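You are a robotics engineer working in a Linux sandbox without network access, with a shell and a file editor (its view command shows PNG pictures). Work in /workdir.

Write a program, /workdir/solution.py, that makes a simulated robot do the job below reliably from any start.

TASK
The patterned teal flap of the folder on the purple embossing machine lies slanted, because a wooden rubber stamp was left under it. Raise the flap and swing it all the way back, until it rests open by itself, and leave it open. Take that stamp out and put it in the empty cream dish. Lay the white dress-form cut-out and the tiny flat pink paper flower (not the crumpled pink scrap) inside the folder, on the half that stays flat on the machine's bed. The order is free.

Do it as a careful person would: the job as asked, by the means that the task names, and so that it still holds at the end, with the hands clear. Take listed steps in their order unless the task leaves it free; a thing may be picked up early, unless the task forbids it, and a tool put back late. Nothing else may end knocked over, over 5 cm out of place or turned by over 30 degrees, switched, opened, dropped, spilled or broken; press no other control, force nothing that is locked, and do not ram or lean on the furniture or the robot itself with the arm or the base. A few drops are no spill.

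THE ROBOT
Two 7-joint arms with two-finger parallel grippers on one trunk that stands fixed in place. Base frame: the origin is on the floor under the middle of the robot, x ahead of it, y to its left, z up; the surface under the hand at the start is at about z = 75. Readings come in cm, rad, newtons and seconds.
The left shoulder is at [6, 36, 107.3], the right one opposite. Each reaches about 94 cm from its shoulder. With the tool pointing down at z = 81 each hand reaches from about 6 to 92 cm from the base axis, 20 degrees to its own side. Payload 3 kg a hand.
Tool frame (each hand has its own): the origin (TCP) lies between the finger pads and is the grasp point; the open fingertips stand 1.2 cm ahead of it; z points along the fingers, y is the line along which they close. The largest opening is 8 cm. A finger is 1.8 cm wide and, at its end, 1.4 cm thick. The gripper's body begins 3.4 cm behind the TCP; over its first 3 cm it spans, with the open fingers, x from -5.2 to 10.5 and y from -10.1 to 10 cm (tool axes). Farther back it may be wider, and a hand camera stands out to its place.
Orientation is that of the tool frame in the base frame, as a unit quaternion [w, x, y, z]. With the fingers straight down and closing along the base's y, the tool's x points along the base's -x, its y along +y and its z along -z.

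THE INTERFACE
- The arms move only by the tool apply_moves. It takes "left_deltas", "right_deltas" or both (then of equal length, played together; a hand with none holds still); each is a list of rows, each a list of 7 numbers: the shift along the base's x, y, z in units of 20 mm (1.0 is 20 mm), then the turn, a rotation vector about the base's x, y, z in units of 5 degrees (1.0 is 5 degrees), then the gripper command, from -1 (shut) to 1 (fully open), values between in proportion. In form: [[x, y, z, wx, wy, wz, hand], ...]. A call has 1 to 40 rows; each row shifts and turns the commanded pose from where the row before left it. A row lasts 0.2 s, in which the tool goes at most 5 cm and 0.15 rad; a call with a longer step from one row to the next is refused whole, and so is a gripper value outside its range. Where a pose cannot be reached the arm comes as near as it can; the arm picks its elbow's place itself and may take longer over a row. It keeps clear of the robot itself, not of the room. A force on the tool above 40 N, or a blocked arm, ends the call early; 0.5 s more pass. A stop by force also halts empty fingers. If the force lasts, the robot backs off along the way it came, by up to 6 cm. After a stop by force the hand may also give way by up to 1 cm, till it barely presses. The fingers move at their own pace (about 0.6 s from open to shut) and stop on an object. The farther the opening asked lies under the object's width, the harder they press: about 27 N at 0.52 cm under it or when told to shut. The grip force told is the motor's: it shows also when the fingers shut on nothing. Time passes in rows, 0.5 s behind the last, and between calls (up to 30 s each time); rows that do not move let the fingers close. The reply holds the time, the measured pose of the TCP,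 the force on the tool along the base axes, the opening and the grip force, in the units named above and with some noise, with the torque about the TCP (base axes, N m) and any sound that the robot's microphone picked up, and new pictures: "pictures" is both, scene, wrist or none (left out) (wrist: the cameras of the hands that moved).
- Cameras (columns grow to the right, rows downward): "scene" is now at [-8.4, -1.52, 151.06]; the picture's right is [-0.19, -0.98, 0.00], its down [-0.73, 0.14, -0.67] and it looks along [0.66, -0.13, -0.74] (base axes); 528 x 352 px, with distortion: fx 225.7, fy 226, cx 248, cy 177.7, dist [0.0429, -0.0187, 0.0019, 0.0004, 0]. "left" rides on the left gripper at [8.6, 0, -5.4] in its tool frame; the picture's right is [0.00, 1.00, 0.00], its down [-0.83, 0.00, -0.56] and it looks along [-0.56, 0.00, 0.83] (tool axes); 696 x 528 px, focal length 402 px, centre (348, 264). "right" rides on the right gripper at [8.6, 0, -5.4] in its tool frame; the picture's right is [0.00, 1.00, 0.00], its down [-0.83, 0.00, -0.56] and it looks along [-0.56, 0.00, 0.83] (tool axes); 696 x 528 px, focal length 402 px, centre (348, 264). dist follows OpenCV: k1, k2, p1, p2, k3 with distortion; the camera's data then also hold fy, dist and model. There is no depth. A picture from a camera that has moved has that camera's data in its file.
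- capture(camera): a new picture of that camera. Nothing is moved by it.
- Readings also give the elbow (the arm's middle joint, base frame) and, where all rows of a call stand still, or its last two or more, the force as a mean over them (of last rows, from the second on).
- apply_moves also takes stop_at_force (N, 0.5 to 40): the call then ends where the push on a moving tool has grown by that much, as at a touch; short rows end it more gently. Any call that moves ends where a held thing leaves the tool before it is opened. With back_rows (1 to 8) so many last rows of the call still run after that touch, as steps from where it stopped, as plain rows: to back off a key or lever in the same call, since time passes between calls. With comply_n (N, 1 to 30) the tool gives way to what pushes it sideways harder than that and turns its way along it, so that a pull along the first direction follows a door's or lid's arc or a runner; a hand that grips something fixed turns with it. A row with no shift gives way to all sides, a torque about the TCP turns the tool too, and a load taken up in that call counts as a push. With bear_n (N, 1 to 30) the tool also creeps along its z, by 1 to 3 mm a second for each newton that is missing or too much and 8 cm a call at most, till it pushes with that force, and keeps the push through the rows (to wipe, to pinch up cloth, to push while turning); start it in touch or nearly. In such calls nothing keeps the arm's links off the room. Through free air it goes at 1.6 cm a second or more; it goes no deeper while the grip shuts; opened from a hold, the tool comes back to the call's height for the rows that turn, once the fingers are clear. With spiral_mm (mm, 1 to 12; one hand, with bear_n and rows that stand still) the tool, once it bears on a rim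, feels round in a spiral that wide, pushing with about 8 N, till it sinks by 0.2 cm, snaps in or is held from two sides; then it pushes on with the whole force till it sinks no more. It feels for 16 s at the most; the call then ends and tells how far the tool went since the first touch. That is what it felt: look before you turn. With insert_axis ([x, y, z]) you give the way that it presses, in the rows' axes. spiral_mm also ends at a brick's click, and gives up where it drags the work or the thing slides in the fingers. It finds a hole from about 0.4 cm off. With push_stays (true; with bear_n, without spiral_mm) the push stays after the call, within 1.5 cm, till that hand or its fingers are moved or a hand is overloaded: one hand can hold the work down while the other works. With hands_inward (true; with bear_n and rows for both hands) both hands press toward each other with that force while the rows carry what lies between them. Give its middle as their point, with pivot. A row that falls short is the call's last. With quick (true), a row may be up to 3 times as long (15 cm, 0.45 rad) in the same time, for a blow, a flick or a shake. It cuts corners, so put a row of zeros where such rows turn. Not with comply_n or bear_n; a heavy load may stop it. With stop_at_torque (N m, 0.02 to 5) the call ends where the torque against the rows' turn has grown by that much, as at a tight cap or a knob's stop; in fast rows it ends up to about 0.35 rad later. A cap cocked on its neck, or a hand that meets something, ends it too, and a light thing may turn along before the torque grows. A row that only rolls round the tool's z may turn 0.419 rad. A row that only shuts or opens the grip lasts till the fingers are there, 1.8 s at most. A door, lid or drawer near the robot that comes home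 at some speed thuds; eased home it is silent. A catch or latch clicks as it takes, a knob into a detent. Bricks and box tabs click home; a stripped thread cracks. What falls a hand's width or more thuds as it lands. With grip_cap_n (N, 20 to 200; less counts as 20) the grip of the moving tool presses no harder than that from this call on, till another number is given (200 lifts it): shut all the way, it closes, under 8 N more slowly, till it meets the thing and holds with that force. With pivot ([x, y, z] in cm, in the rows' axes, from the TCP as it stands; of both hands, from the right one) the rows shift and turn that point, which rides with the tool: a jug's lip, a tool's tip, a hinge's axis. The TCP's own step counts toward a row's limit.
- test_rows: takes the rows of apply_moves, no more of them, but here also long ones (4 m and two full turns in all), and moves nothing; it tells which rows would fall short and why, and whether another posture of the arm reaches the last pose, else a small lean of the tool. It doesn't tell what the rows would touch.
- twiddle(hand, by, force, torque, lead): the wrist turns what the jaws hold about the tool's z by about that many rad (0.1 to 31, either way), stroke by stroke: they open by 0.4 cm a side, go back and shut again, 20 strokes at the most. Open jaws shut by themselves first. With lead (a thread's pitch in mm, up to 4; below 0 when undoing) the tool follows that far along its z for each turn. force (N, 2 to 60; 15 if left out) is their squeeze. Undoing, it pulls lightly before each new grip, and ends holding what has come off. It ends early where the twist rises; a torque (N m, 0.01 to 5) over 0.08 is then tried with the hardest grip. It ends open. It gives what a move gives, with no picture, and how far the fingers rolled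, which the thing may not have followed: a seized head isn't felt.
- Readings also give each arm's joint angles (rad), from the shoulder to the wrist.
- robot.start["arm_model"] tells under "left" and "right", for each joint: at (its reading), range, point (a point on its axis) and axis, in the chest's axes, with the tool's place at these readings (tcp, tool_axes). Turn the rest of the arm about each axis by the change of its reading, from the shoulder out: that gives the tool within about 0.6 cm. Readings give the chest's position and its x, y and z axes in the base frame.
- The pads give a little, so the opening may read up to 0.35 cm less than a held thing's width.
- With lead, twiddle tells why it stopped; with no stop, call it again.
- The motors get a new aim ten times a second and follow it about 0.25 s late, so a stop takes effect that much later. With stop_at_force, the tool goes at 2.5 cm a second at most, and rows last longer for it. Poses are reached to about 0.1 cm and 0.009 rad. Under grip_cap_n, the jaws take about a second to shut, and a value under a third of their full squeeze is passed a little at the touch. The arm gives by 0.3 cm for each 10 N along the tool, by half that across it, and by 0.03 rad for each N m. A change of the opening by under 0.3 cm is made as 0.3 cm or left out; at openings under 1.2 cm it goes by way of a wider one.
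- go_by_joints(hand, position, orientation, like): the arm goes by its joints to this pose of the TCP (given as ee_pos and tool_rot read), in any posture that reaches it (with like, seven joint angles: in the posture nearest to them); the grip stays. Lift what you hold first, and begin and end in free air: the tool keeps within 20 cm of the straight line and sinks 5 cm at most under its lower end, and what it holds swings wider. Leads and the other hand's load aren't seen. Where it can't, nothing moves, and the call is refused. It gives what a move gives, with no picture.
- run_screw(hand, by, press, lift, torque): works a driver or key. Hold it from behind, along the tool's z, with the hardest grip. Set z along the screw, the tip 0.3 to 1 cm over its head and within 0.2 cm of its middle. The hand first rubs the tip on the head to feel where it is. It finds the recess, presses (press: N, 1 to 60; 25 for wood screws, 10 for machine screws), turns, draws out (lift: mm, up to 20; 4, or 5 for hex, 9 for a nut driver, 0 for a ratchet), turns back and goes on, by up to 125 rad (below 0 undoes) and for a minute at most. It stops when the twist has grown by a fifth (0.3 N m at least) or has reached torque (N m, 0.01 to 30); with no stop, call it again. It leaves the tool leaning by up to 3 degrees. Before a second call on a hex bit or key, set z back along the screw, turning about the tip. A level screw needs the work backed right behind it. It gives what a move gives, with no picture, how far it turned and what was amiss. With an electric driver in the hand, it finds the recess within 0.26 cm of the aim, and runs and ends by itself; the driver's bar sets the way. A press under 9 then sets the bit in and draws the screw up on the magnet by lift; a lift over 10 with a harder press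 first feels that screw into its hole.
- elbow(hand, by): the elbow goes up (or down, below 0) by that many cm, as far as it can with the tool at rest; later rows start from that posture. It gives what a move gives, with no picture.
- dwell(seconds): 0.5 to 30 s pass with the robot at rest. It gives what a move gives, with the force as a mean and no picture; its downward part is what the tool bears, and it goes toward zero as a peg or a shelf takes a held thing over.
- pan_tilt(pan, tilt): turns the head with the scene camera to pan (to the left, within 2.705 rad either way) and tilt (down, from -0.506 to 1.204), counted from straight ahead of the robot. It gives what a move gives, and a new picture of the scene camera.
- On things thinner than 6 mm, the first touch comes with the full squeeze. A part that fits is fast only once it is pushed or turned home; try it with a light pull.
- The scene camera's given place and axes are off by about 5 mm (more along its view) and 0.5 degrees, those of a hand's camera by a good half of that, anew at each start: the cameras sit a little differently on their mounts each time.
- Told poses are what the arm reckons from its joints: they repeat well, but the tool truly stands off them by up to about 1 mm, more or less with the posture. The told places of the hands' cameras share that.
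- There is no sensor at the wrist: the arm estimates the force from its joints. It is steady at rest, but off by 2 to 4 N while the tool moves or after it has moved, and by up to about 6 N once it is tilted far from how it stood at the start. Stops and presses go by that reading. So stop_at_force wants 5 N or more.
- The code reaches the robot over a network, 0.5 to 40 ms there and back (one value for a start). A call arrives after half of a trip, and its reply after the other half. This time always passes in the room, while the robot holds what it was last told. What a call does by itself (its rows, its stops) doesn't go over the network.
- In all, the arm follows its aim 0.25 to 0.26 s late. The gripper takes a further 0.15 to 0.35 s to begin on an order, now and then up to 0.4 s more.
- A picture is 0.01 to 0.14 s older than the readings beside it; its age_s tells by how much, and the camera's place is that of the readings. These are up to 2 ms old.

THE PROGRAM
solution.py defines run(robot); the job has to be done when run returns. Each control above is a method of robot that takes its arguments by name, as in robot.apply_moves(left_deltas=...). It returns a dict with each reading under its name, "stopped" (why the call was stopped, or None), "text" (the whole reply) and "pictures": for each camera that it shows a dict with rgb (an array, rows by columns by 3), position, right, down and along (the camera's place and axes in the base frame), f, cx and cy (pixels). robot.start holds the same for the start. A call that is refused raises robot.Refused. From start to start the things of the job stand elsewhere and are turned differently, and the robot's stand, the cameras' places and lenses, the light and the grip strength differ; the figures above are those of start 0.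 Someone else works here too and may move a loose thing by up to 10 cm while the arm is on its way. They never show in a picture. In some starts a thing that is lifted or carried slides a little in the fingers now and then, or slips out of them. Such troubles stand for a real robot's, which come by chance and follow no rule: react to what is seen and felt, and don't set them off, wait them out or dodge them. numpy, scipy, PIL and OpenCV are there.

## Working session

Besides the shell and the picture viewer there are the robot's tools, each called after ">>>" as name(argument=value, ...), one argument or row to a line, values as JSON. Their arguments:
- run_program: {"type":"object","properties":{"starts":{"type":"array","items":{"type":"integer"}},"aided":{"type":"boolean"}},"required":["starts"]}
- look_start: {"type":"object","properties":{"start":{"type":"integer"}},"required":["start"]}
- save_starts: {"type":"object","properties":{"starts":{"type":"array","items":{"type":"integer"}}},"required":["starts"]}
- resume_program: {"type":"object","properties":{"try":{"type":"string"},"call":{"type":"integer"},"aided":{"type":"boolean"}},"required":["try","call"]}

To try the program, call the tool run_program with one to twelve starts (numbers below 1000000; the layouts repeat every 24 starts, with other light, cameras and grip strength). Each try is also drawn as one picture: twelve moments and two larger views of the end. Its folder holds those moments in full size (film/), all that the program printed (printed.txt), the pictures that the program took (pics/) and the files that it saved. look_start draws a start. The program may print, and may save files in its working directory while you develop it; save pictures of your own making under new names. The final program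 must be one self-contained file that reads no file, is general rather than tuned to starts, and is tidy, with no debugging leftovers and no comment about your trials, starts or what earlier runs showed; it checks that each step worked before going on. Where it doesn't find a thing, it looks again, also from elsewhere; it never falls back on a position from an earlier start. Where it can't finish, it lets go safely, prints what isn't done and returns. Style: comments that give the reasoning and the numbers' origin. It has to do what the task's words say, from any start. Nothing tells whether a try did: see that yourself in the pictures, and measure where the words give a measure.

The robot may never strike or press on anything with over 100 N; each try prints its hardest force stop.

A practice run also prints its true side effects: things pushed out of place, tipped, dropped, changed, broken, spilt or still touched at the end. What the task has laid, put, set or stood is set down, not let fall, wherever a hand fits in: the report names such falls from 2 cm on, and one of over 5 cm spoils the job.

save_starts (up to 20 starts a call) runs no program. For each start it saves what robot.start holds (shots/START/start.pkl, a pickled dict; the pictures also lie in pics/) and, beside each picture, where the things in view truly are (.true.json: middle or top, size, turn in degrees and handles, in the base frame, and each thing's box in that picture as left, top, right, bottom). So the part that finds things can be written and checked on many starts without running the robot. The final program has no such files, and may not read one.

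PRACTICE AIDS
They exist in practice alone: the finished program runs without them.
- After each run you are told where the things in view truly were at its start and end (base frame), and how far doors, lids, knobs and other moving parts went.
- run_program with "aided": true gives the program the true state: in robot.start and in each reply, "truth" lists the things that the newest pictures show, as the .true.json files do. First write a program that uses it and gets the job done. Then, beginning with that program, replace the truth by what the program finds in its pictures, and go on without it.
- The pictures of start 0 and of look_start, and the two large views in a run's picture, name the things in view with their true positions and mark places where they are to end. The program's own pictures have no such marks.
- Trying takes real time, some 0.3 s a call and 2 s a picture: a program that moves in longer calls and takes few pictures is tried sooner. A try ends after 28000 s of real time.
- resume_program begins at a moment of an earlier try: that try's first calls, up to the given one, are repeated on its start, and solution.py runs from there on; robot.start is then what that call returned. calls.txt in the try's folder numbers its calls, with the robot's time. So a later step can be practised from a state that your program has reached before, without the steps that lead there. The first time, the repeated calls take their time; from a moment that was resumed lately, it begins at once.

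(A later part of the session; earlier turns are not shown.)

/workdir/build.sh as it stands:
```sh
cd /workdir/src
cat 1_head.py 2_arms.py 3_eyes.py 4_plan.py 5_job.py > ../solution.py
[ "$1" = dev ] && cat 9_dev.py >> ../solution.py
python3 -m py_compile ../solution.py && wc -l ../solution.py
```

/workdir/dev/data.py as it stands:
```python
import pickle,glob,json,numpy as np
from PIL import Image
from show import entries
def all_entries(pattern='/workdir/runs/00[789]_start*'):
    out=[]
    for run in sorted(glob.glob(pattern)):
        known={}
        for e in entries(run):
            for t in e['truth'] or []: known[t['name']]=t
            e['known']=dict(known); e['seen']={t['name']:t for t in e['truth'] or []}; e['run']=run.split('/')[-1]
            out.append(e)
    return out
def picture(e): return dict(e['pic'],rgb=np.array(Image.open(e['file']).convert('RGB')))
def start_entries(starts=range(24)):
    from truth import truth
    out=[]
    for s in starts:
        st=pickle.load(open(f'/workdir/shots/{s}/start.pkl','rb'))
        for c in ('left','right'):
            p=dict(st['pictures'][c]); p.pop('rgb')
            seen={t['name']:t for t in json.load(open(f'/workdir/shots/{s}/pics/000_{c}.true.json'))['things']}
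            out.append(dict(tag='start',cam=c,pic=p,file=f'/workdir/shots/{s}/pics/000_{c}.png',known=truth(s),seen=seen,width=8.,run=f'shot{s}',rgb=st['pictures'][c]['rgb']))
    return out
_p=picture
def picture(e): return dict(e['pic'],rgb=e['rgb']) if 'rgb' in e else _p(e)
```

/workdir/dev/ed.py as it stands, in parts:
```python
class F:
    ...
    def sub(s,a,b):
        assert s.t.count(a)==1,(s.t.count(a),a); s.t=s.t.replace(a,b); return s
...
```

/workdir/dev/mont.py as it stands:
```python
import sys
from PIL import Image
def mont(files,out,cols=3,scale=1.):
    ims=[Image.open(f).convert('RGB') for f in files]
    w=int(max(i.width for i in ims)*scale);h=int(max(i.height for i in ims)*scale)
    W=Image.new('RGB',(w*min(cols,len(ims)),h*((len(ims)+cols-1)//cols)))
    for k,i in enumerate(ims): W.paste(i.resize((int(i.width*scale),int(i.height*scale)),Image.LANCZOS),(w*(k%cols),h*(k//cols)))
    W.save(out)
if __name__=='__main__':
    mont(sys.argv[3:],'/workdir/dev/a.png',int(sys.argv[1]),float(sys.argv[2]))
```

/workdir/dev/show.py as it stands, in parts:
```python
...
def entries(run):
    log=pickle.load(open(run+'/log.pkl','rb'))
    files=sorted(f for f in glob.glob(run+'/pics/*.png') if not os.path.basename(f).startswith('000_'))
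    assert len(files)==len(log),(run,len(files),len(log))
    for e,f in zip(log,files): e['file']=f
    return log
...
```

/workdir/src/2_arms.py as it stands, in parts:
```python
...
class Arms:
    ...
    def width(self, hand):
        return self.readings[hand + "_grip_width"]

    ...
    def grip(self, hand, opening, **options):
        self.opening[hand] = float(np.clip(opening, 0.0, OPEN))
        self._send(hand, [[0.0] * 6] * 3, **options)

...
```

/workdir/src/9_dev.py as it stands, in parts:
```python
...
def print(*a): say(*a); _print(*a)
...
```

```bash
cd /workdir; cat src/5_job.py src/9_dev.py; ls dev runs
```

```text
# ---------------------------------------------------------------- the job

class Job:
    """Looks, does the first thing that is still to do, and looks again, till nothing is left. So each
    step is checked, and whatever slipped, was moved or fell back is simply done once more."""

    TRIES = 6       # for each step
    # Where the hand takes its pictures (place from the hinge's middle, lean). The first two show
    # the desk from places 15 cm apart, for heights; the third shows all of the folder.
    SURVEY = (((-23.0, -12.0, 101.0), -14.0), ((-19.0, 2.0, 101.0), -12.0), ((-12.0, -5.0, 99.0), -5.0))
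    # For a thing that they miss: close over the bed, which may glare from afar, and round about.
    SEARCH = (((-7.0, -8.0, 96.0), -18.0), ((-10.0, 9.0, 100.0), -14.0), ((-28.0, 6.0, 96.0), -14.0),
              ((-28.0, -18.0, 96.0), -14.0), ((-10.0, -20.0, 100.0), -14.0), ((-20.0, -6.0, 92.0), -5.0))

    def __init__(self, robot):
        self.arms = Arms(robot)
        self.room = Room(self.arms)
        self.eyes = Eyes(robot, self.arms, self.room)
        self.plan = Planner(self.arms, self.room)
        self.views = []
        self.stamp = None
        self.tries = Counter()
        self.left = ["open the flap", "put the stamp in the dish", "lay the dress form", "lay the flower"]

    def run(self):
        self.find_machine()
        while self.next_step():
            self.survey()

    def next_step(self):
        """Judges the newest views and acts. Returns False when all is done."""
        flap = self.room.machine.flap
        if flap < 70.0:         # it hides the stamp, and would fall back from here
            return self.swing(FLAP_UPRIGHT)
        stamp = self.stamp or self.search("stamp")
        self.tick("open the flap", flap > FLAP_OPEN - 10.0)
        if not self.tick("put the stamp in the dish", self.room.in_dish(stamp)):
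            return self.move_stamp(stamp)
        if "open the flap" in self.left:
            return self.swing(FLAP_OPEN)
        form = self.search("form")
        if not self.tick("lay the dress form", self.in_folder(form)):
            flower = self.eyes.find("flower", self.views)
            return self.fetch(form, "folder", footprint(flower) if flower and self.in_folder(flower) else ())
        flower = self.search("flower")
        apart = cKDTree(footprint(form)).query(flower.foot)[0] > 0.7
        if not self.tick("lay the flower", self.in_folder(flower) and apart):
            return self.fetch(flower, "folder", footprint(form))
        return False

    def tick(self, task, done):
        self.left = [other for other in self.left if other != task] + ([] if done else [task])
        return done

    def attempt(self, step):
        self.tries[step] += 1
        if self.tries[step] > self.TRIES:
            raise GiveUp(f"{self.TRIES} tries with the {step} failed")

    def in_folder(self, thing):
        """Whether all of its outline lies on the flat half, give or take the 2 mm that seeing errs by."""
        along, across, height = self.room.machine.to_local(footprint(thing)).T
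        return (height.min() > BED - 0.1 and np.abs(along).max() < FLAP_HALF + 0.2
                and -FLAP_WIDTH - 0.2 < across.min() and across.max() < -0.4)

    # ------------------------------------------------------------ getting about

    @staticmethod
    def parking(hand):
        """High and drawn back to the hand's own side, clear of the other arm's work."""
        side = 1 if hand == "left" else -1
        return make_pose((46.0, 30.0 * side, 104.0), -42.0 * side, 12.0)

    def go(self, hand, goal):
        start = self.arms.pose(hand)
        if np.abs(start - goal).max() < 0.5:
            return True
        path = [goal] if self.room.machine is None else self.plan.route(hand, start, goal)
        return bool(path) and not self.arms.move(hand, path) and np.linalg.norm((self.arms.pose(hand) - goal)[:3]) < 1.0

    def travel(self, hand, goal):
        """Takes the empty, open hand to a pose, with the other one out of its way. Tells whether it got there."""
        other = HANDS[1 - HANDS.index(hand)]
        self.go(other, self.parking(other))
        if self.arms.opening[hand] < OPEN:
            self.arms.grip(hand, OPEN)
        return self.go(hand, goal)

    def let_go(self):
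        """Sets down what a hand still holds, straight below it, and takes both hands away."""
        for hand in HANDS:
            if self.arms.opening[hand] == 0.0:
                self.set_down(hand, at_height(self.arms.pose(hand), TABLE), self.arms.width(hand))
            self.go(hand, self.parking(hand))

    # ------------------------------------------------------------ looking

    def view_from(self, place, lean):
        machine = self.room.machine
        pose = make_pose(machine.to_base(place), machine.yaw, lean)
        middle = machine.to_base([0.0, -FLAP_WIDTH / 2, 0.0])
        near, far = HANDS if middle[1] < 0 else HANDS[::-1]
        hand = near if self.arms.reaches(near, pose) or not self.arms.reaches(far, pose) else far
        self.travel(hand, pose)
        return self.eyes.look(hand)     # a picture from short of the pose is good too

    def find_machine(self):
        """The teal folder is looked for in the first pictures, then along the desk from their height."""
        guess = self.eyes.rough_machine(self.eyes.first_views)
        for x, y in itertools.product((55.0, 40.0, 68.0), (-5.0, 25.0, -35.0)):
            if guess is None:
                hand = "left" if y > 0 else "right"
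                self.travel(hand, make_pose((x, y, 108.0), 0.0, -8.0))
                guess = self.eyes.rough_machine([self.eyes.look(hand)])
        if guess is None:
            raise GiveUp("the teal folder is not to be seen")
        self.room.machine = guess
        for _ in range(3):
            views = [self.view_from(*station) for station in self.SURVEY]
            self.room.machine, share = fit_machine(views, self.eyes.rough_machine(views) or guess, fixed=False)
            if share > 0.6 and np.hypot(self.room.machine.x - guess.x, self.room.machine.y - guess.y) < 6.0:
                return self.survey(views)
            guess = self.room.machine
        raise GiveUp("the teal patch does not have the folder's shape")

    def survey(self, views=None):
        """Measures the flap, and finds the dish, the stamp and whatever else stands about."""
        room = self.room
        self.views = views or [self.view_from(*station) for station in self.SURVEY]
        room.machine, _ = fit_machine(self.views, room.machine, fixed=True)
        room.dish = self.search("dish").foot[:2]
        self.stamp = self.eyes.find("stamp", self.views)
        desk = room.machine.to_base([-14.0, -6.0, TABLE])
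        raised = [raised_points(*pair, desk, 32.0) for pair in (self.views[:2], self.views[:0:-1])]
        room.set_clutter(np.vstack(raised), self.stamp)

    def search(self, name):
        thing = self.eyes.find(name, self.views)
        for station in self.SEARCH:
            thing = thing or self.eyes.find(name, [self.view_from(*station)])
        if thing is None:
            raise GiveUp(f"the {name} is not to be seen")
        return thing

    # ------------------------------------------------------------ the flap

    def swing(self, angle):
        """Takes the flap's free edge between the fingers, without pinching it, and leads it round."""
        self.attempt("flap")
        plan = self.plan.swing(angle)
        if plan is None:
            raise GiveUp("no hand gets at the flap's edge")
        hand, before, arc, after, askew = plan
        arms = self.arms
        if not self.travel(hand, before):
            return True
        arms.grip(hand, self.plan.FLAP_GAP)
        if arms.move(hand, arc[:1], step=1.0, stop_at_force=10.0):
            arms.move(hand, [before], step=1.0)
            return True
        for first in range(0, len(arc) - 1, 6):
            # The narrowest gap in which the flap lies askew with 0.4 cm of play on either side.
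            slant = np.radians(askew[first:first + 7].max())
            arms.grip(hand, max(1.4, 2 * (TIP * np.sin(slant) + 0.4) / np.cos(slant)))
            if arms.move(hand, arc[first + 1:first + 7], step=1.2, stop_at_force=15.0):
                after = shifted(arms.pose(hand), -5.0 * axes_of(arms.pose(hand))[:, 2])
                break
        arms.grip(hand, 3.5)
        arms.move(hand, [after], step=1.0)
        return True

    # ------------------------------------------------------------ the loose things

    def move_stamp(self, stamp):
        """The upright flap may be in the way at the stamp, the open one at the dish. If neither lets
        one grip do it, the stamp is first set down where it is easier to get at."""
        machine = self.room.machine
        other = FLAP_UPRIGHT if machine.flap > 120.0 else FLAP_OPEN
        for goal, flap in itertools.product(("dish", "folder"), (machine.flap, other)):
            self.room.machine = replace(machine, flap=flap)
            grasp = self.plan.fetch(stamp, goal, ())
            self.room.machine = machine
            if grasp:
                return self.swing(flap) if flap == other else self.fetch(stamp, goal, (), grasp)
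        raise GiveUp("no hand gets at the stamp")

    def fetch(self, thing, goal, taken, grasp=None):
        self.attempt(thing.name)
        grasp = grasp or self.plan.fetch(thing, goal, taken)
        if grasp is None:
            raise GiveUp(f"no hand gets at the {thing.name}")
        grasp = self.aim(grasp)
        if grasp and self.pick(grasp):
            self.deliver(grasp, goal, taken)
        return True

    def aim(self, grasp):
        """Looks at the thing from just over the grasp, and corrects that. None if it is no longer there."""
        old = grasp.thing
        if not self.travel(grasp.hand, shifted(grasp.pose, self.plan.HOVER * UP)):
            return None
        new = self.eyes.find(old.name, [self.eyes.look(grasp.hand)])
        if new is None:
            return None
        turn = 0.0 if old.name == "flower" else wrap(new.yaw - old.yaw, 180.0)
        if np.linalg.norm(new.foot - old.foot) > 0.8 or abs(turn) > 8.0:
            return None
        return replace(grasp, pose=grasp.pose + np.array([*(new.foot - old.foot), turn, 0.0, 0.0]))

    def touch_down(self, hand, pose):
        """Down to the pose or to the first touch, and from a touch 1 mm back: fingers that open or
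        close while they press on something jam."""
        if self.arms.move(hand, [pose], step=0.25, stop_at_force=TOUCH):
            self.arms.move(hand, [at_height(pose, self.arms.pose(hand)[2] + 0.1)])

    def pick(self, grasp):
        """Tells whether the fingers have closed on something of the thing's width."""
        arms, hand, stamp = self.arms, grasp.hand, grasp.thing.name == "stamp"
        arms.grip(hand, grasp.opening)
        if not arms.move(hand, [shifted(grasp.pose, 1.5 * UP)], step=1.0, stop_at_force=10.0):
            self.touch_down(hand, shifted(grasp.pose, (0.0 if stamp else -1.5) * UP))
            arms.grip(hand, 0.0, grip_cap_n=200 if stamp else 20)       # paper gets the lightest grip
            if abs(arms.width(hand) - grasp.width) < 0.8 and not arms.readings["stopped"]:
                return True
            arms.grip(hand, grasp.opening)
        arms.move(hand, [shifted(grasp.pose, self.plan.HOVER * UP)], step=2.0)
        return False

    def deliver(self, grasp, goal, taken):
        """Carries the thing to its place. If the way is barred, it goes back to where it was taken."""
        arms, hand = self.arms, grasp.hand
        width, trail = arms.width(hand), [arms.pose(hand)]
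        for _ in range(3):
            put = self.plan.put(grasp, arms.pose(hand), goal, taken)
            if put is None:
                break
            _, pose, path = put
            stopped = arms.move(hand, path[:1], step=1.0)
            trail.append(path[0])
            for via in path[1:]:
                stopped = stopped or arms.move(hand, [via], step=2.0)
                trail += [] if stopped else [via]
            if arms.width(hand) < 0.6 * width:          # it slipped out; the next survey finds it
                arms.move(hand, [shifted(arms.pose(hand), 4.0 * UP)])
                return arms.grip(hand, OPEN)
            if stopped:
                break
            if goal == "folder":
                return self.set_down(hand, shifted(pose, -0.8 * UP), width)
            dish = self.eyes.find("dish", [self.eyes.look(hand, grasp.load)])
            shift = np.zeros(2) if dish is None else dish.foot[:2] - self.room.dish
            self.room.dish = self.room.dish + shift
            if np.linalg.norm(shift) < 0.6:
                return self.set_down(hand, shifted(pose, (*shift, 0.0)), width)
        arms.move(hand, trail[:0:-1] or trail, step=2.0)
        return self.set_down(hand, shifted(trail[0], -0.3 * UP), width)

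    def set_down(self, hand, pose, width):
        """Opens by just 1 cm, so as to shove nothing, and goes straight up."""
        self.touch_down(hand, pose)
        self.arms.grip(hand, width + 1.0)
        here = self.arms.pose(hand)
        self.arms.move(hand, [shifted(here, 2.0 * UP), shifted(here, 5.0 * UP)], step=1.0)


def footprint(thing):
    """Points that cover the thing where it lies."""
    outline = LOOKS[thing.name].outline
    points = np.vstack([a + (b - a) * np.linspace(0, 1, 4)[:, None] for a, b in zip(outline, np.roll(outline, 1, 0))])
    points = np.vstack([points * (1.0, squeeze) for squeeze in (1.0, 0.6, 0.2)])
    return thing.foot + np.column_stack([points, np.zeros(len(points))]) @ turn_z(thing.yaw).T


def run(robot):
    job = Job(robot)
    try:
        job.run()
        print("Done: the flap lies open, the stamp is in the dish, the form and the flower are in the folder.")
    except (GiveUp, robot.Refused) as reason:
        print(f"Stopped, because {reason}. Not done, or not confirmed: {'; '.join(job.left)}.")
    job.let_go()


# ======== dev logging
import builtins,pickle,time
np.set_printoptions(precision=2,suppress=True,linewidth=200)
_T={}; _LOG=[]; _J=[]
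_N={'stamp':'rubber stamp','form':'chipboard dress form','flower':'paper flower','dish':'bead dish'}
def say(*a):
    with open('out.txt','a') as f: builtins.print('%.0f'%(_J[0].readings['time'] if _J else 0),*a,file=f)
_print=print
def print(*a): say(*a); _print(*a)
_view=Eyes.view
def _look(self,hand,load=None):
    import sys
    _J[:]=[self.arms]
    r=self.robot.capture(camera=hand); p=dict(r['pictures'][hand]); p.pop('rgb')
    for t in r.get('truth') or []:
        o=_T.get(t['name'])
        if o and t['name'] in _N.values() and np.linalg.norm(np.subtract(t['centre'],o['centre']))>0.25: say('   true move',t['name'],o['centre'],'->',t['centre'],t.get('yaw'),t.get('tilt'))
        _T[t['name']]=t
    _LOG.append(dict(tag=sys._getframe(1).f_code.co_name,cam=hand,pic=p,truth=r.get('truth'),width=self.arms.width(hand),pose=self.arms.pose(hand),load=load,machine=self.room.machine and vars(self.room.machine).copy(),dish=self.room.dish))
    pickle.dump(_LOG,open('log.pkl','wb'))
    return self.view(hand,r['pictures'][hand],load)
Eyes.look=_look
_sight=sightings; _FITS=[]
def sightings(*a):
    for f in _sight(*a): _FITS.append(f); yield f
_find=Eyes.find
def _f(self,name,views):
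    _FITS.clear(); th=_find(self,name,views); t=_T.get(_N[name]); best=max([f[0] for f in _FITS],default=0)
    rival=max([f[0] for f in _FITS if th is not None and np.linalg.norm(f[1][:2]-th.foot[:2])>4],default=0); err=''
    if th and t:
        c=np.array([*t['centre'][:2],t['foot_top_z'][0]])+(turn_z(t['yaw']+90)@[.5,0,0] if name=='form' else 0); err=th.foot-c
        if np.linalg.norm(err[:2])>.6: err='%s ERR'%err
    say('  find',name,len(views),'pic',len(_LOG)-1,'fit %.2f rival %.2f'%(best,rival),th and (th.foot,th.yaw),err); return th
Eyes.find=_f
_fm=fit_machine
def fit_machine(views,guess,fixed):
    m,q=_fm(views,guess,fixed); t=_T.get('embossing folder lid')
    say('  machine',np.array([m.x,m.y,m.yaw,m.flap,q]),t and np.array([m.x-t['pivot'][0],m.y-t['pivot'][1],m.flap-t['now']])); return m,q
_mv=Arms.move
def _m(self,hand,path,step=3.0,**o):
    st=_mv(self,hand,path,step,**o); off=self.pose(hand)-path[-1]
    if st and 'as much as was asked' in st: say('  touch',hand,self.pose(hand)[:3],'F',self.readings[hand+'_contact_force'])
    elif st or np.linalg.norm(off[:3])>.4 or np.abs(off[3:]).max()>2: say('  MOVE',hand,st and st[:100],'off',off)
    return st
Arms.move=_m
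def _wrapm(cls,name,show):
    f=getattr(cls,name)
    def g(self,*a,**k):
        t=time.process_time(); r=f(self,*a,**k); say(name,show(self,a,r),'cpu %.0f'%(time.process_time()-t)); return r
    setattr(cls,name,g)
_wrapm(Planner,'swing',lambda s,a,r:(a[0],r and (r[0],r[2][0],r[2][-1])))
_wrapm(Planner,'fetch',lambda s,a,r:(a[0].name,a[1],s.room.machine.flap,r and (r.hand,r.pose,r.width)))
_wrapm(Job,'pick',lambda s,a,r:(r,s.arms.width(a[0].hand),s.arms.readings[a[0].hand+'_grasp_force'],s.arms.readings['stopped']))
_wrapm(Job,'set_down',lambda s,a,r:(a[1],a[2]))
_wrapm(Job,'survey',lambda s,a,r:s.room.clutter.n)
_go=Job.go
def _g(self,hand,goal):
    r=_go(self,hand,goal)
    if not r: say('  GO FAILED',hand,goal,self.arms.pose(hand))
    return r
Job.go=_g
dev:
a.png
b.png
base.py
data.py
ed.py
geo.py
m_left0.png
m_left1.png
m_left2.png
m_left3.png
m_right0.png
m_right1.png
m_right2.png
m_right3.png
mont.py
plantest.py
pt.py
replay.py
show.py
stampstudy.py
t1.py
t_cal.py
t_fing.py
t_machine.py
t_match.py
t_rect.py
t_stereo.py
t_vis.py
truth.py

runs:
003_start0
004_start0
005_start13
005_start22
006_start13
006_start46
007_start7
008_start1
008_start14
008_start17
008_start22
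008_start3
008_start8
009_start26
009_start28
009_start29
009_start30
009_start33
009_start34
009_start35
009_start36
009_start39
009_start40
009_start42
009_start43
010_start28
011_start28
011_start34
012_start28
012_start34
```

```bash
cd /workdir; cat runs/012_start34/out.txt; ls runs/012_start34 runs/012_start34/pics; cat dev/show.py dev/replay.py dev/ed.py
```

```text
10   machine [75.84  9.04 -0.21 22.21  0.93] [-0.26 -0.06  1.71]
10   machine [75.84  9.04 -0.21 22.    0.93] [-0.26 -0.06  1.5 ]
10   find dish 3 pic 2 fit 0.62 rival 0.13 (array([68.29, 19.89, 75.  ]), 0) [-0.01 -0.01  0.  ]
10   find stamp 3 pic 2 fit 0.24 rival 0.00 None 
10 survey 647 cpu 6
10 swing (101.0, ('right', array([72.8 , -2.16, 83.53, -0.93, 39.97, -2.32]), array([ 72.84,  11.36,  90.88,   1.94, -10.53, -22.09]))) cpu 3
57   machine [75.84  9.04 -0.21 98.    0.68] [-0.26 -0.06 -0.3 ]
57   find dish 3 pic 5 fit 0.60 rival 0.17 (array([68.21, 19.89, 75.  ]), 0) [-0.09 -0.01  0.  ]
57   find stamp 3 pic 5 fit 0.51 rival 0.22 (array([75.65, -0.42, 78.9 ]), 88) [-0.25  0.08  0.  ]
57 survey 502 cpu 6
57 fetch ('stamp', 'dish', np.float64(98.0), ('left', array([75.54, -0.58, 81.58, -2.  ,  7.82, -5.28]), 5.8)) cpu 2
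67   find stamp 1 pic 6 fit 0.41 rival 0.18 (array([75.81, -0.46, 78.9 ]), 90) [-0.09  0.04  0.  ]
75 pick (True, 5.82, 24.4, None) cpu 0
80   MOVE left stopped in row 4 (left hand): the held thing left the tool; the commanded pose is now the measured o off [ -0.04 -14.23   0.33  21.26   7.06  -0.73]
88 set_down (array([75.69, -0.57, 81.24,  0.  ,  7.91, -5.05]), 5.82) cpu 0
92    true move rubber stamp [75.9, -0.5, 80.2] -> [61.1, 2.2, 76.3] -82.0 0
96   machine [75.84  9.04 -0.21 98.    0.9 ] [-0.26 -0.06 -0.3 ]
96   find dish 3 pic 9 fit 0.62 rival 0.16 (array([68.21, 19.89, 75.  ]), 0) [-0.09 -0.01  0.  ]
96   find stamp 3 pic 9 fit 0.59 rival 0.17 (array([61.09,  2.29, 75.  ]), 98) [-0.01  0.09  0.  ]
96 survey 539 cpu 5
96 fetch ('stamp', 'dish', np.float64(98.0), ('left', array([ 61.09,   2.29,  77.7 , -82.  ,   0.  ,   0.  ]), 3.2)) cpu 1
106   find stamp 1 pic 10 fit 0.43 rival 0.06 (array([61.01,  2.37, 75.  ]), 98) [-0.09  0.17  0.  ]
114 pick (True, 3.13, 23.8, None) cpu 0
123    true move rubber stamp [61.1, 2.2, 76.3] -> [68.3, 19.8, 86.1] -75.0 1
123   find dish 1 pic 11 fit 0.66 rival 0.00 (array([68.29, 19.97, 75.  ]), 0) [-0.01  0.07  0.  ]
133 set_down (array([ 68.29,  19.97,  79.45, -75.  ,   0.  ,   0.  ]), 3.13) cpu 0
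138    true move rubber stamp [68.3, 19.8, 86.1] -> [68.3, 19.8, 77.4] -74.0 2
142   machine [75.84  9.04 -0.21 98.    0.9 ] [-0.26 -0.06 -0.3 ]
142   find dish 3 pic 14 fit 0.45 rival 0.16 (array([68.21, 19.89, 75.  ]), 0) [-0.09 -0.01  0.  ]
142   find stamp 3 pic 14 fit 0.54 rival 0.16 (array([68.29, 19.89, 76.2 ]), 106) [-0.01  0.09  0.2 ]
142 survey 569 cpu 6
142 swing (150.0, ('left', array([72.84, 10.74, 90.98,  0.35, -7.98, -8.  ]), array([ 72.87,  19.53,  85.05,   0.42, -34.99,  -2.  ]))) cpu 0
174   machine [ 75.84   9.04  -0.21 149.     0.96] [-0.26 -0.06 -1.  ]
174   find dish 3 pic 17 fit 0.42 rival 0.17 (array([68.09, 19.89, 75.  ]), 0) [-0.21 -0.01  0.  ]
174   find stamp 3 pic 17 fit 0.53 rival 0.11 (array([68.25, 19.89, 76.2 ]), 106) [-0.05  0.09  0.2 ]
174 survey 457 cpu 6
174   find form 3 pic 17 fit 0.54 rival 0.18 (array([52.29,  0.17, 75.  ]), 0) [-0.01  0.17  0.  ]
174   find flower 3 pic 17 fit 0.55 rival 0.15 (array([51.01,  8.01, 75.  ]), 54) [0.01 0.01 0.  ]
174 fetch ('form', 'folder', np.float64(149.0), ('right', array([52.29,  0.17, 76.2 ,  0.  ,  0.  ,  0.  ]), 2.4)) cpu 0
199   find form 1 pic 18 fit 0.59 rival 0.17 (array([52.41, -0.03, 75.  ]), 0) [ 0.11 -0.03  0.  ]
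208   touch right [52.4   0.04 76.26] F [0.1, -0.2, -0.3]
210 pick (True, 2.44, 18.2, None) cpu 0
213   MOVE right stopped in row 5 (right hand): the held thing left the tool; the commanded pose is now the measured  off [-13.64   0.15  -0.05   0.43   0.    -0.23]
220   touch right [52.45 -0.02 76.44] F [-0.6, -0.2, 1.2]
223 set_down (array([52.39, -0.05, 76.05,  0.23,  0.23, -0.46]), 2.44) cpu 0
231    true move chipboard dress form [51.8, 0.0, 75.2] -> [57.1, 0.0, 75.2] -90.0 0
235   machine [ 75.84   9.04  -0.21 149.     0.96] [-0.26 -0.06 -1.  ]
235   find dish 3 pic 21 fit 0.42 rival 0.17 (array([68.13, 19.89, 75.  ]), 0) [-0.17 -0.01  0.  ]
235   find stamp 3 pic 21 fit 0.54 rival 0.10 (array([68.29, 19.89, 76.2 ]), 106) [-0.01  0.09  0.2 ]
235 survey 572 cpu 7
235   find form 3 pic 21 fit 0.54 rival 0.18 (array([57.69,  0.09, 75.  ]), 0) [0.09 0.09 0.  ]
235   find flower 3 pic 21 fit 0.57 rival 0.14 (array([50.93,  8.01, 75.  ]), 52) [-0.07  0.01  0.  ]
235 fetch ('form', 'folder', np.float64(149.0), ('right', array([57.69,  0.09, 76.2 ,  0.  ,  0.  ,  0.  ]), 2.4)) cpu 0
262   find form 1 pic 22 fit 0.57 rival 0.13 (array([57.69, -0.03, 75.  ]), 0) [ 0.09 -0.03  0.  ]
272   touch right [57.65  0.   76.21] F [-0.1, 0.1, 0.1]
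274 pick (True, 2.44, 18.8, None) cpu 0
278   MOVE right stopped in row 7 (right hand): the held thing left the tool; the commanded pose is now the measured  off [-4.17  0.02  0.02  0.32  0.34  0.11]
288    true move chipboard dress form [57.1, 0.0, 75.2] -> [67.1, 0.0, 77.9] -97.0 1
291   machine [ 75.84   9.04  -0.21 149.     0.96] [-0.26 -0.06 -1.  ]
291   find dish 3 pic 25 fit 0.41 rival 0.19 (array([68.13, 19.89, 75.  ]), 0) [-0.17 -0.01  0.  ]
291   find stamp 3 pic 25 fit 0.54 rival 0.11 (array([68.29, 19.89, 76.2 ]), 106) [-0.01  0.09  0.2 ]
291 survey 641 cpu 6
291   find form 3 pic 25 fit 0.19 rival 0.00 None 
307   find form 1 pic 26 fit 0.16 rival 0.00 None 
312   find form 1 pic 27 fit 0.22 rival 0.00 None 
317   find form 1 pic 28 fit 0.18 rival 0.00 None 
322   find form 1 pic 29 fit 0.22 rival 0.00 None 
331   find form 1 pic 30 fit 0.14 rival 0.00 None 
339   find form 1 pic 31 fit 0.17 rival 0.00 None 
339 Stopped, because the form is not to be seen. Not done, or not confirmed: lay the flower; lay the dress form.
runs/012_start34:
calls.txt
film
film.png
log.pkl
out.txt
pics
printed.txt
solution.py

runs/012_start34/pics:
000_left.json
000_left.png
000_right.json
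000_right.png
000_scene.json
000_scene.png
004_left.json
004_left.png
006_left.json
006_left.png
008_left.json
008_left.png
029_left.json
029_left.png
031_left.json
031_left.png
033_left.json
033_left.png
036_left.json
036_left.png
054_left.json
054_left.png
056_left.json
056_left.png
058_left.json
058_left.png
061_left.json
061_left.png
072_left.json
072_left.png
080_left.json
080_left.png
082_left.json
082_left.png
084_left.json
084_left.png
099_left.json
099_left.png
101_left.json
101_left.png
103_left.json
103_left.png
108_right.json
108_right.png
126_left.json
126_left.png
128_left.json
128_left.png
130_left.json
130_left.png
135_right.json
135_right.png
149_left.json
149_left.png
151_left.json
151_left.png
153_left.json
153_left.png
156_left.json
156_left.png
158_left.json
158_left.png
160_left.json
160_left.png
162_left.json
162_left.png
166_right.json
166_right.png
169_left.json
169_left.png
import sys,pickle,glob,json,os,numpy as np
from mont import mont
def entries(run):
    log=pickle.load(open(run+'/log.pkl','rb'))
    files=sorted(f for f in glob.glob(run+'/pics/*.png') if not os.path.basename(f).startswith('000_'))
    assert len(files)==len(log),(run,len(files),len(log))
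    for e,f in zip(log,files): e['file']=f
    return log
if __name__=='__main__':
    log=entries(sys.argv[1]); fs=[]
    for t in sys.argv[4:]:
        fs+=[log[int(t)]['file']] if t.isdigit() else [e['file'] for e in log if e['tag']==t]
    print([os.path.basename(f) for f in fs])
    mont(fs,'/workdir/dev/a.png',int(sys.argv[2]),float(sys.argv[3]))
import sys,time,numpy as np,pickle
sys.path.insert(0,'/workdir/dev')
exec(''.join(open('/workdir/src/'+f).read() for f in ['1_head.py','2_arms.py','3_eyes.py','4_plan.py','5_job.py']))
from data import *
np.set_printoptions(precision=2,suppress=True,linewidth=200)
def VC(e,ref=None):
    v=View(picture(e),np.array(e['pose']),e['width'],e.get('load')); r=v if ref is None else View(picture(ref),np.array(ref['pose']),ref['width'])
    v.position=v.position+axes_of(v.pose)@r.mount_error(); return v
class R: pass
def job_at(run,i):
    "job state as after the survey whose first picture is entry i"
    L=entries(run); s=int(run.rstrip('/').split('start')[-1])%24
    r=R(); r.start=pickle.load(open(f'/workdir/shots/{s}/start.pkl','rb')); j=Job(r)
    vs=[VC(e) for e in L[i:i+3]]
    first=[VC(e) for e in L[:3]]
    j.room.machine,_=fit_machine(first,j.eyes.rough_machine(first),False); j.survey(vs); return j,L
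def clutter_pic(j):
    m=j.room.machine; mid=m.to_base([-14,-6,TABLE]); P=j.room.clutter.data; P=P[np.argsort(P[:,2])]
    return mid,P
if __name__=='__main__':
    ims=[]
    for a in sys.argv[1:]:
        run,i=a.split(':'); j,L=job_at('/workdir/runs/'+run,int(i)); mid,P=clutter_pic(j); v=j.views[0]
        uv=v.project(level_map(mid,32,.125)).astype(np.float32); im=cv2.remap(picture(L[int(i)])['rgb'],uv,None,cv2.INTER_LINEAR)//2+20
        for p in P:
            c=cv2.applyColorMap(np.uint8([[np.clip((p[2]-75)*25,0,255)]]),cv2.COLORMAP_JET)[0,0,::-1]
            cv2.circle(im,tuple(np.round((p[:2]-mid[:2]+32)/.125).astype(int).tolist()),2,c.tolist(),-1)
        ims.append(im)
    if len(ims)==1: ims+=[picture(e)['rgb'][:513] for e in L[int(i):int(i)+2]]
    Image.fromarray(np.hstack(ims)).save('/workdir/dev/a.png')
class F:
    def __init__(s,name): s.p='/workdir/src/'+name; s.t=open(s.p).read()
    def sub(s,a,b):
        assert s.t.count(a)==1,(s.t.count(a),a); s.t=s.t.replace(a,b); return s
    def between(s,a,b,new):
        i=s.t.index(a); j=s.t.index(b,i) if b else len(s.t); s.t=s.t[:i]+new+s.t[j:]; return s
    def __enter__(s): return s
    def __exit__(s,e,*a):
        if e is None: open(s.p,'w').write(s.t)
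```

```bash
cd /workdir; PYTHONPATH=dev python3 dev/show.py runs/012_start34 3 0.8 23 24 25 26 27 31; cat runs/012_start34/calls.txt | sed -n '108,150p' | cut -c1-220
```

```text
['149_left.png', '151_left.png', '153_left.png', '156_left.png', '158_left.png', '169_left.png']
108 258.1 s apply_moves
109 261.8 s apply_moves
110 261.9 s capture
111 266.5 s apply_moves
112 269.2 s apply_moves
113 271.6 s apply_moves
114 272.3 s apply_moves
115 274.2 s apply_moves
116 275.9 s apply_moves
117 277.8 s apply_moves
118 278.7 s apply_moves
119 280.4 s apply_moves
120 284.3 s apply_moves
121 287.6 s apply_moves
122 287.6 s capture
123 289.6 s apply_moves
124 289.6 s capture
125 291.4 s apply_moves
126 291.4 s capture
127 307.0 s apply_moves
128 307.0 s capture
129 311.6 s apply_moves
130 311.6 s capture
131 316.7 s apply_moves
132 316.7 s capture
133 321.5 s apply_moves
134 321.5 s capture
135 327.8 s apply_moves
136 330.7 s apply_moves
137 330.7 s capture
138 336.1 s apply_moves
139 339.3 s apply_moves
140 339.3 s capture
141 345.3 s apply_moves
```

View /workdir/dev/a.png

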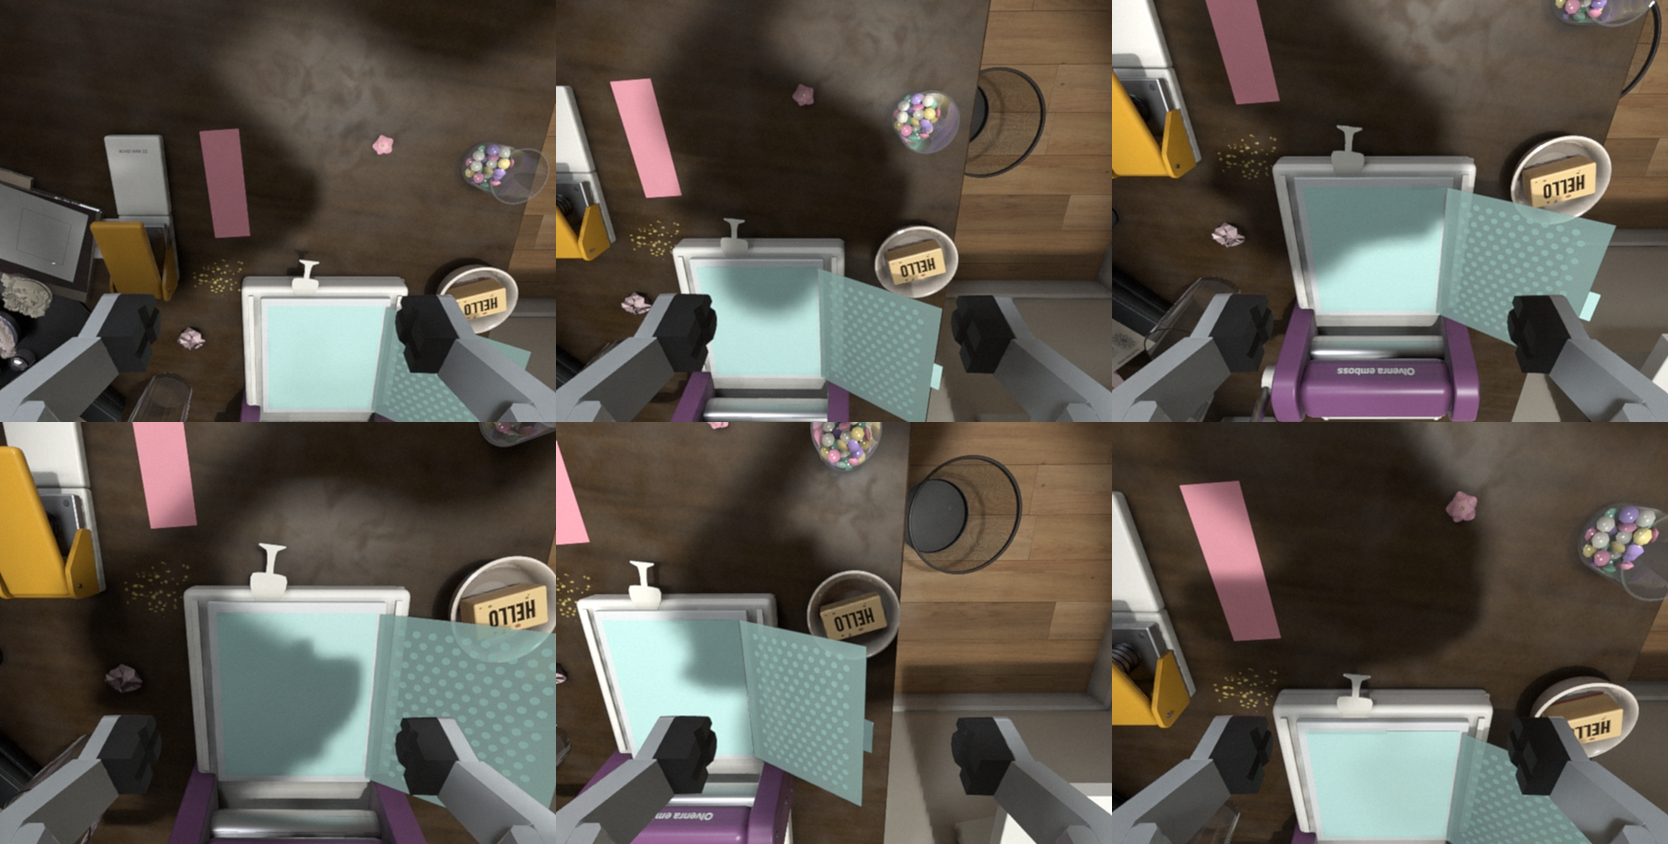

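```bash
cd /workdir; python3 - <<'E'
import sys; sys.path.insert(0,'dev')
from show import entries
from PIL import Image
L=entries('runs/012_start34')
for t in L[26]['truth']: print({k:v for k,v in t.items() if k not in('box',)})
ims=[Image.open(L[26]['file']).crop((250,120,450,280)).resize((800,640),Image.LANCZOS),Image.open(L[27]['file']).crop((20,140,220,300)).resize((800,640),Image.LANCZOS)]
o=Image.new('RGB',(1600,640)); o.paste(ims[0],(0,0)); o.paste(ims[1],(800,0)); o.save('dev/a.png')
E
grep -l "left the tool" runs/*/printed.txt runs/*/out.txt runs/*/calls.txt 2>/dev/null; ls runs/012_start34/film
```

```text
{'name': 'embossing folder lid', 'centre': [76.1, 14.9, 82.4], 'handles': [[76.1, 20.9, 85.8]], 'moves': 'turns', 'axis': [-1.0, 0.0, 0.0], 'pivot': [76.1, 9.1, 79.0], 'now': 150.0, 'shut_open': [0.0, 150.0]}
{'name': 'rubber stamp', 'centre': [68.3, 19.8, 77.4], 'size': [5.8, 3.2, 2.6], 'yaw': -74.0, 'tilt': 2, 'foot_top_z': [76.0, 78.8]}
{'name': 'dish', 'top': [68.3, 19.9, 75.7], 'size': [4.7, 4.7], 'yaw': 82.0}
{'name': 'chipboard dress form', 'centre': [67.1, 0.0, 77.9], 'size': [2.9, 8.4, 0.3], 'yaw': -97.0, 'tilt': 1, 'foot_top_z': [77.7, 78.2]}
{'name': 'embossing folder', 'top': [75.9, 2.5, 78.9], 'size': [12.0, 14.8], 'yaw': -90.0}
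{'name': 'paper flower', 'centre': [51.0, 8.0, 75.3], 'size': [2.0, 1.9, 0.5], 'yaw': -90.0, 'tilt': 0, 'foot_top_z': [75.0, 75.5]}
{'name': 'embosser bed', 'centre': [76.1, 2.5, 78.5], 'moves': 'slides', 'axis': [1.0, 0.0, 0.0], 'now': 0.01, 'shut_open': [0.0, 22.8]}
{'name': 'embosser crank', 'centre': [88.5, -10.2, 87.7], 'handles': [[88.6, -12.1, 90.7]], 'moves': 'turns', 'axis': [0.0, 1.0, 0.0], 'pivot': [88.5, -7.8, 84.2], 'now': 0.8, 'shut_open': [0.0, 360.0]}
{'name': 'embosser roller', 'centre': [88.5, 2.5, 80.9], 'moves': 'turns', 'axis': [0.0, -1.0, 0.0], 'pivot': [88.5, 2.5, 80.9], 'now': 0.4, 'shut_open': [0.0, 360.0]}
{'name': 'punch lever', 'centre': [61.8, -17.5, 80.6], 'handles': [[58.5, -17.5, 81.9]], 'moves': 'turns', 'axis': [0.0, -1.0, 0.0], 'pivot': [66.0, -17.5, 79.0], 'now': -0.0, 'shut_open': [0.0, 20.0]}
{'name': 'crumpled paper scrap', 'centre': [75.4, -13.8, 76.0], 'corners': [[76.8, -13.6, 75.6], [75.3, -12.3, 76.2], [74.2, -14.0, 75.6], [75.6, -15.5, 75.7]], 'top_z': 77.2}
{'name': 'embossing machine', 'centre': [87.5, 2.5, 81.3], 'size': [20.2, 42.0, 12.7], 'yaw': -90.0, 'tilt': 0, 'foot_top_z': [75.0, 87.7]}
{'name': 'punch ram', 'centre': [61.5, -17.5, 78.6], 'moves': 'slides', 'axis': [0.0, 0.0, -1.0], 'now': -0.0, 'shut_open': [0.0, 1.6]}
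{'name': 'card strip', 'centre': [55.5, -8.5, 75.0], 'size': [4.0, 12.0, 0.0], 'yaw': -86.0, 'tilt': 0, 'foot_top_z': [75.0, 75.0]}
{'name': 'bead dish', 'centre': [68.3, 19.9, 76.6], 'size': [9.0, 8.8, 3.1], 'yaw': 82.0, 'tilt': 0, 'foot_top_z': [75.0, 78.1]}
{'name': 'circle punch', 'centre': [58.5, -19.5, 77.5], 'size': [10.1, 17.0, 5.1], 'yaw': -90.0, 'tilt': 0, 'foot_top_z': [75.0, 80.1]}
runs/009_start34/out.txt
runs/012_start34/out.txt
00_0s.png
01_27s.png
02_45s.png
03_67s.png
04_85s.png
05_113s.png
06_139s.png
07_170s.png
08_220s.png
09_256s.png
10_307s.png
11_345s.png
```

View /workdir/dev/a.png

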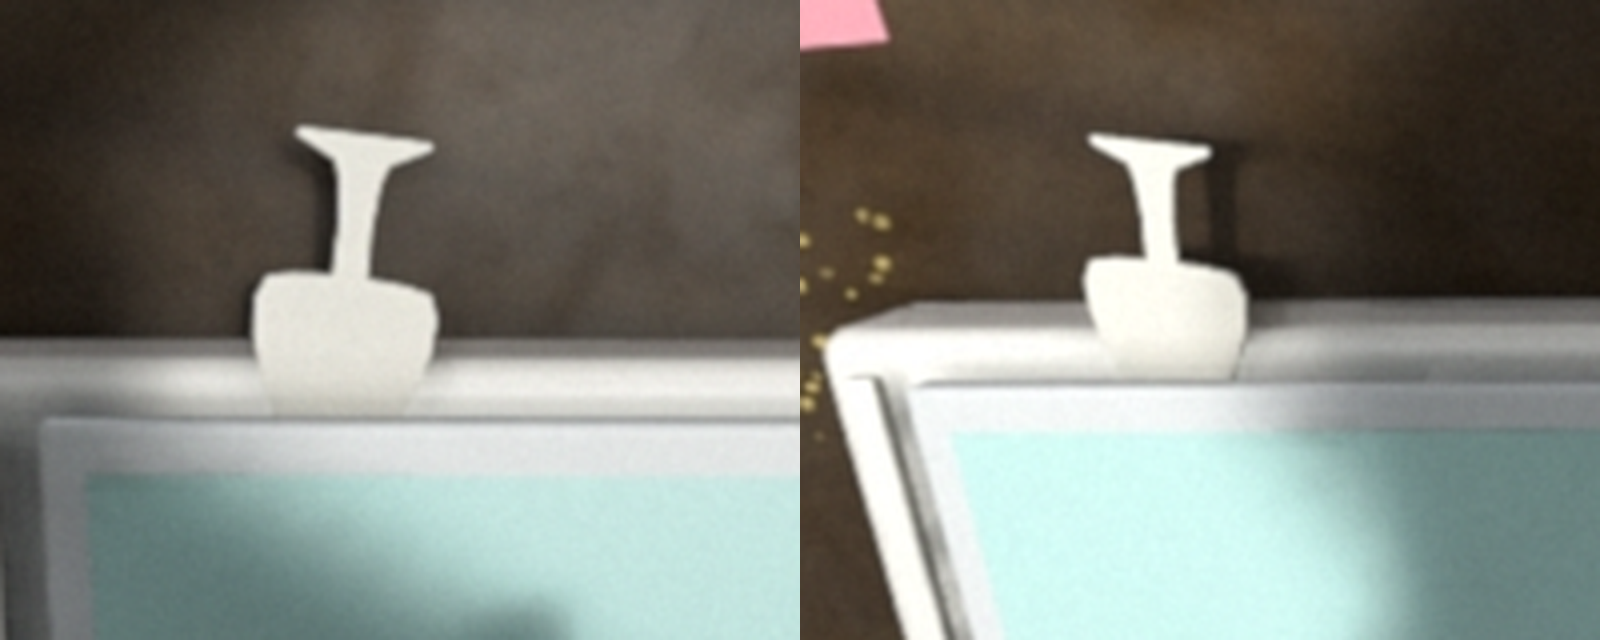

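```bash
cd /workdir; cat runs/009_start34/out.txt | cut -c1-220; cat runs/012_start34/printed.txt | tail -20
```

```text
   moved pearl paint cap [78.2, -40.8, 83.2] -> [76.3, -42.8, 83.2] -30.0 0 None t 0.0
8 swing right [71.6  -2.23 83.24 -2.92 39.72 -8.68] [ 71.6   11.62  90.84   2.34 -11.4  -22.16]
   moved embossing folder lid [76.1, 2.8, 81.4] -> [76.1, 10.2, 85.6] None None 99.6 t 32.5
32 flap 99.6
47 grasp stamp left [75.8  -0.67 81.58  0.    8.   -5.  ]
54 closed 5.82 23.7 [-0.6, -0.2, -0.3] None
   moved rubber stamp [75.9, -0.5, 80.2] -> [75.9, -0.5, 81.7] -90.0 1 None t 54.7
55 lifted 5.82
   moved rubber stamp [75.9, -0.5, 81.7] -> [68.2, 19.8, 81.4] -120.0 4 None t 59.8
60 over 5.77 [ 68.21  19.95  79.53 -30.    -2.5   -4.33]
   moved rubber stamp [68.2, 19.8, 81.4] -> [68.2, 19.8, 78.0] -120.0 4 None t 62.8
   moved rubber stamp [68.2, 19.8, 78.0] -> [68.2, 19.9, 77.4] -125.0 3 None t 67.8
68 laid {'name': 'rubber stamp', 'centre': [68.2, 19.9, 77.4], 'size': [5.8, 3.2, 2.6], 'yaw': -125.0, 'tilt': 3, 'foot_top_z': [76.0, 78.8]}
74 swing left [71.6  11.12 90.93  0.67 -9.54 -8.04] [ 71.6   19.58  85.05   2.53 -34.76  -8.52]
   moved embossing folder lid [76.1, 10.2, 85.6] -> [76.1, 14.9, 82.4] None None 150.0 t 88.3
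88 flap 150.0
103 grasp form right [52.3  0.  76.2  0.   0.   0. ]
108   move right stopped in row 8 (right hand): the force on the tool changed by as much as was asked; the commanded pose now l off [ 0.01  0.01  0.61 -0.23  0.11 -0.11] F [-1.7, -0.8, 1.5]
109 touch 0.009999999999990905 [ 0.04  0.01  0.12  0.34  0.11 -0.11] [-1.2, -0.2, -0.2]
110 closed 2.48 18.9 [-0.7, 0.3, 0.7] None
112   move right stopped in row 4 (right hand): the held thing left the tool; the commanded pose is now the measured one off [-0.05 -0.02 -1.19 -0.23  0.    0.23] F [-1.0, 0.2, -0.2]
112 lifted 0.99
115 over 0.0 [74.8 -0.2 80.1  0.   0.   0. ]
135 grasp form right [52.1  0.  76.2  0.   0.   0. ]
141   move right stopped in row 8 (right hand): the force on the tool changed by as much as was asked; the commanded pose now l off [ 0.1  -0.04  0.63 -0.11  0.    0.  ] F [-1.5, 0.1, 0.0]
142 touch 0.030000000000001137 [-0.07  0.03  0.11 -0.11  0.    0.  ] [-1.5, 0.2, -0.4]
   moved chipboard dress form [51.6, 0.0, 75.2] -> [44.4, 2.4, 75.2] -90.0 0 None t 141.5
144 closed 0.0 1.5 [-1.4, -0.2, -1.2] None
146 lifted 0.0
148 over 0.0 [74.8 -0.2 80.1  0.   0.   0. ]
169 grasp form right [44.9  2.4 76.2  0.   0.   0. ]
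175   move right stopped in row 8 (right hand): the force on the tool changed by as much as was asked; the commanded pose now l off [ 0.02 -0.03  0.64 -0.11  0.    0.11] F [-0.4, -0.5, -1.6]
175 touch 0.03999999999999204 [ 0.02 -0.02  0.12 -0.11  0.    0.  ] [-0.2, -0.5, -1.9]
177 closed 2.52 18.8 [-0.2, -0.4, -1.9] None
   moved chipboard dress form [44.4, 2.4, 75.2] -> [44.5, 2.4, 80.2] -90.0 1 None t 178.8
179 lifted 2.52
   moved chipboard dress form [44.5, 2.4, 80.2] -> [74.4, -0.1, 80.2] -90.0 1 None t 182.5
182 over 2.52 [74.8 -0.2 80.1  0.   0.   0. ]
184   move right stopped in row 6 (right hand): the force on the tool changed by as much as was asked; the commanded pose now l off [0.05 0.03 0.55 0.34 0.   0.  ] F [0.0, 0.0, 0.5]
   moved chipboard dress form [74.4, -0.1, 80.2] -> [74.4, -0.2, 79.0] -90.0 1 None t 184.5
190 laid {'name': 'chipboard dress form', 'centre': [74.4, -0.2, 79.0], 'size': [2.9, 8.4, 0.3], 'yaw': -90.0, 'tilt': 0, 'foot_top_z': [78.9, 79.2]}
212 grasp flower right [51.   8.  76.2 60.   0.   0. ]
217   move right stopped in row 8 (right hand): the force on the tool changed by as much as was asked; the commanded pose now l off [-0.02  0.04  0.63  0.    0.    0.  ] F [-0.6, 0.1, -0.4]
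218 touch 0.030000000000001137 [-0.01 -0.07  0.11  0.    0.06 -0.1 ] [-1.0, 0.1, -0.7]
220 closed 1.76 19.5 [-0.8, 0.1, -0.5] None
   moved paper flower [51.0, 8.0, 75.3] -> [51.0, 8.0, 80.3] -90.0 1 None t 222.1
222 lifted 1.76
   moved paper flower [51.0, 8.0, 80.3] -> [72.1, 4.8, 80.3] -90.0 0 None t 224.9
225 over 1.76 [72.1  4.8 80.1 60.   0.   0. ]
227   move right stopped in row 6 (right hand): the force on the tool changed by as much as was asked; the commanded pose now l off [-0.03 -0.01  0.59  0.    0.02 -0.26] F [-1.1, 0.9, 0.3]
   moved paper flower [72.1, 4.8, 80.3] -> [72.1, 4.8, 79.1] -89.0 1 None t 226.6
232 laid {'name': 'paper flower', 'centre': [72.1, 4.8, 79.1], 'size': [2.0, 1.9, 0.5], 'yaw': -89.0, 'tilt': 0, 'foot_top_z': [78.9, 79.4]}
Stopped, because the form is not to be seen. Not done, or not confirmed: lay the flower; lay the dress form.
```

```bash
cd /workdir; PYTHONPATH=/workdir/dev python3 - <<'E'
from ed import F
with F('5_job.py') as f:
    f.sub('''            if arms.width(hand) < 0.6 * width:          # it slipped out; the next survey finds it
''','''            if stopped:                                 # fingers that have lost their thing need time to shut
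                arms.grip(hand, 0.0)
            if arms.width(hand) < 0.6 * width:          # it slipped out; the next survey finds it
''')
E
bash build.sh dev
```

```text
1169 ../solution.py
```

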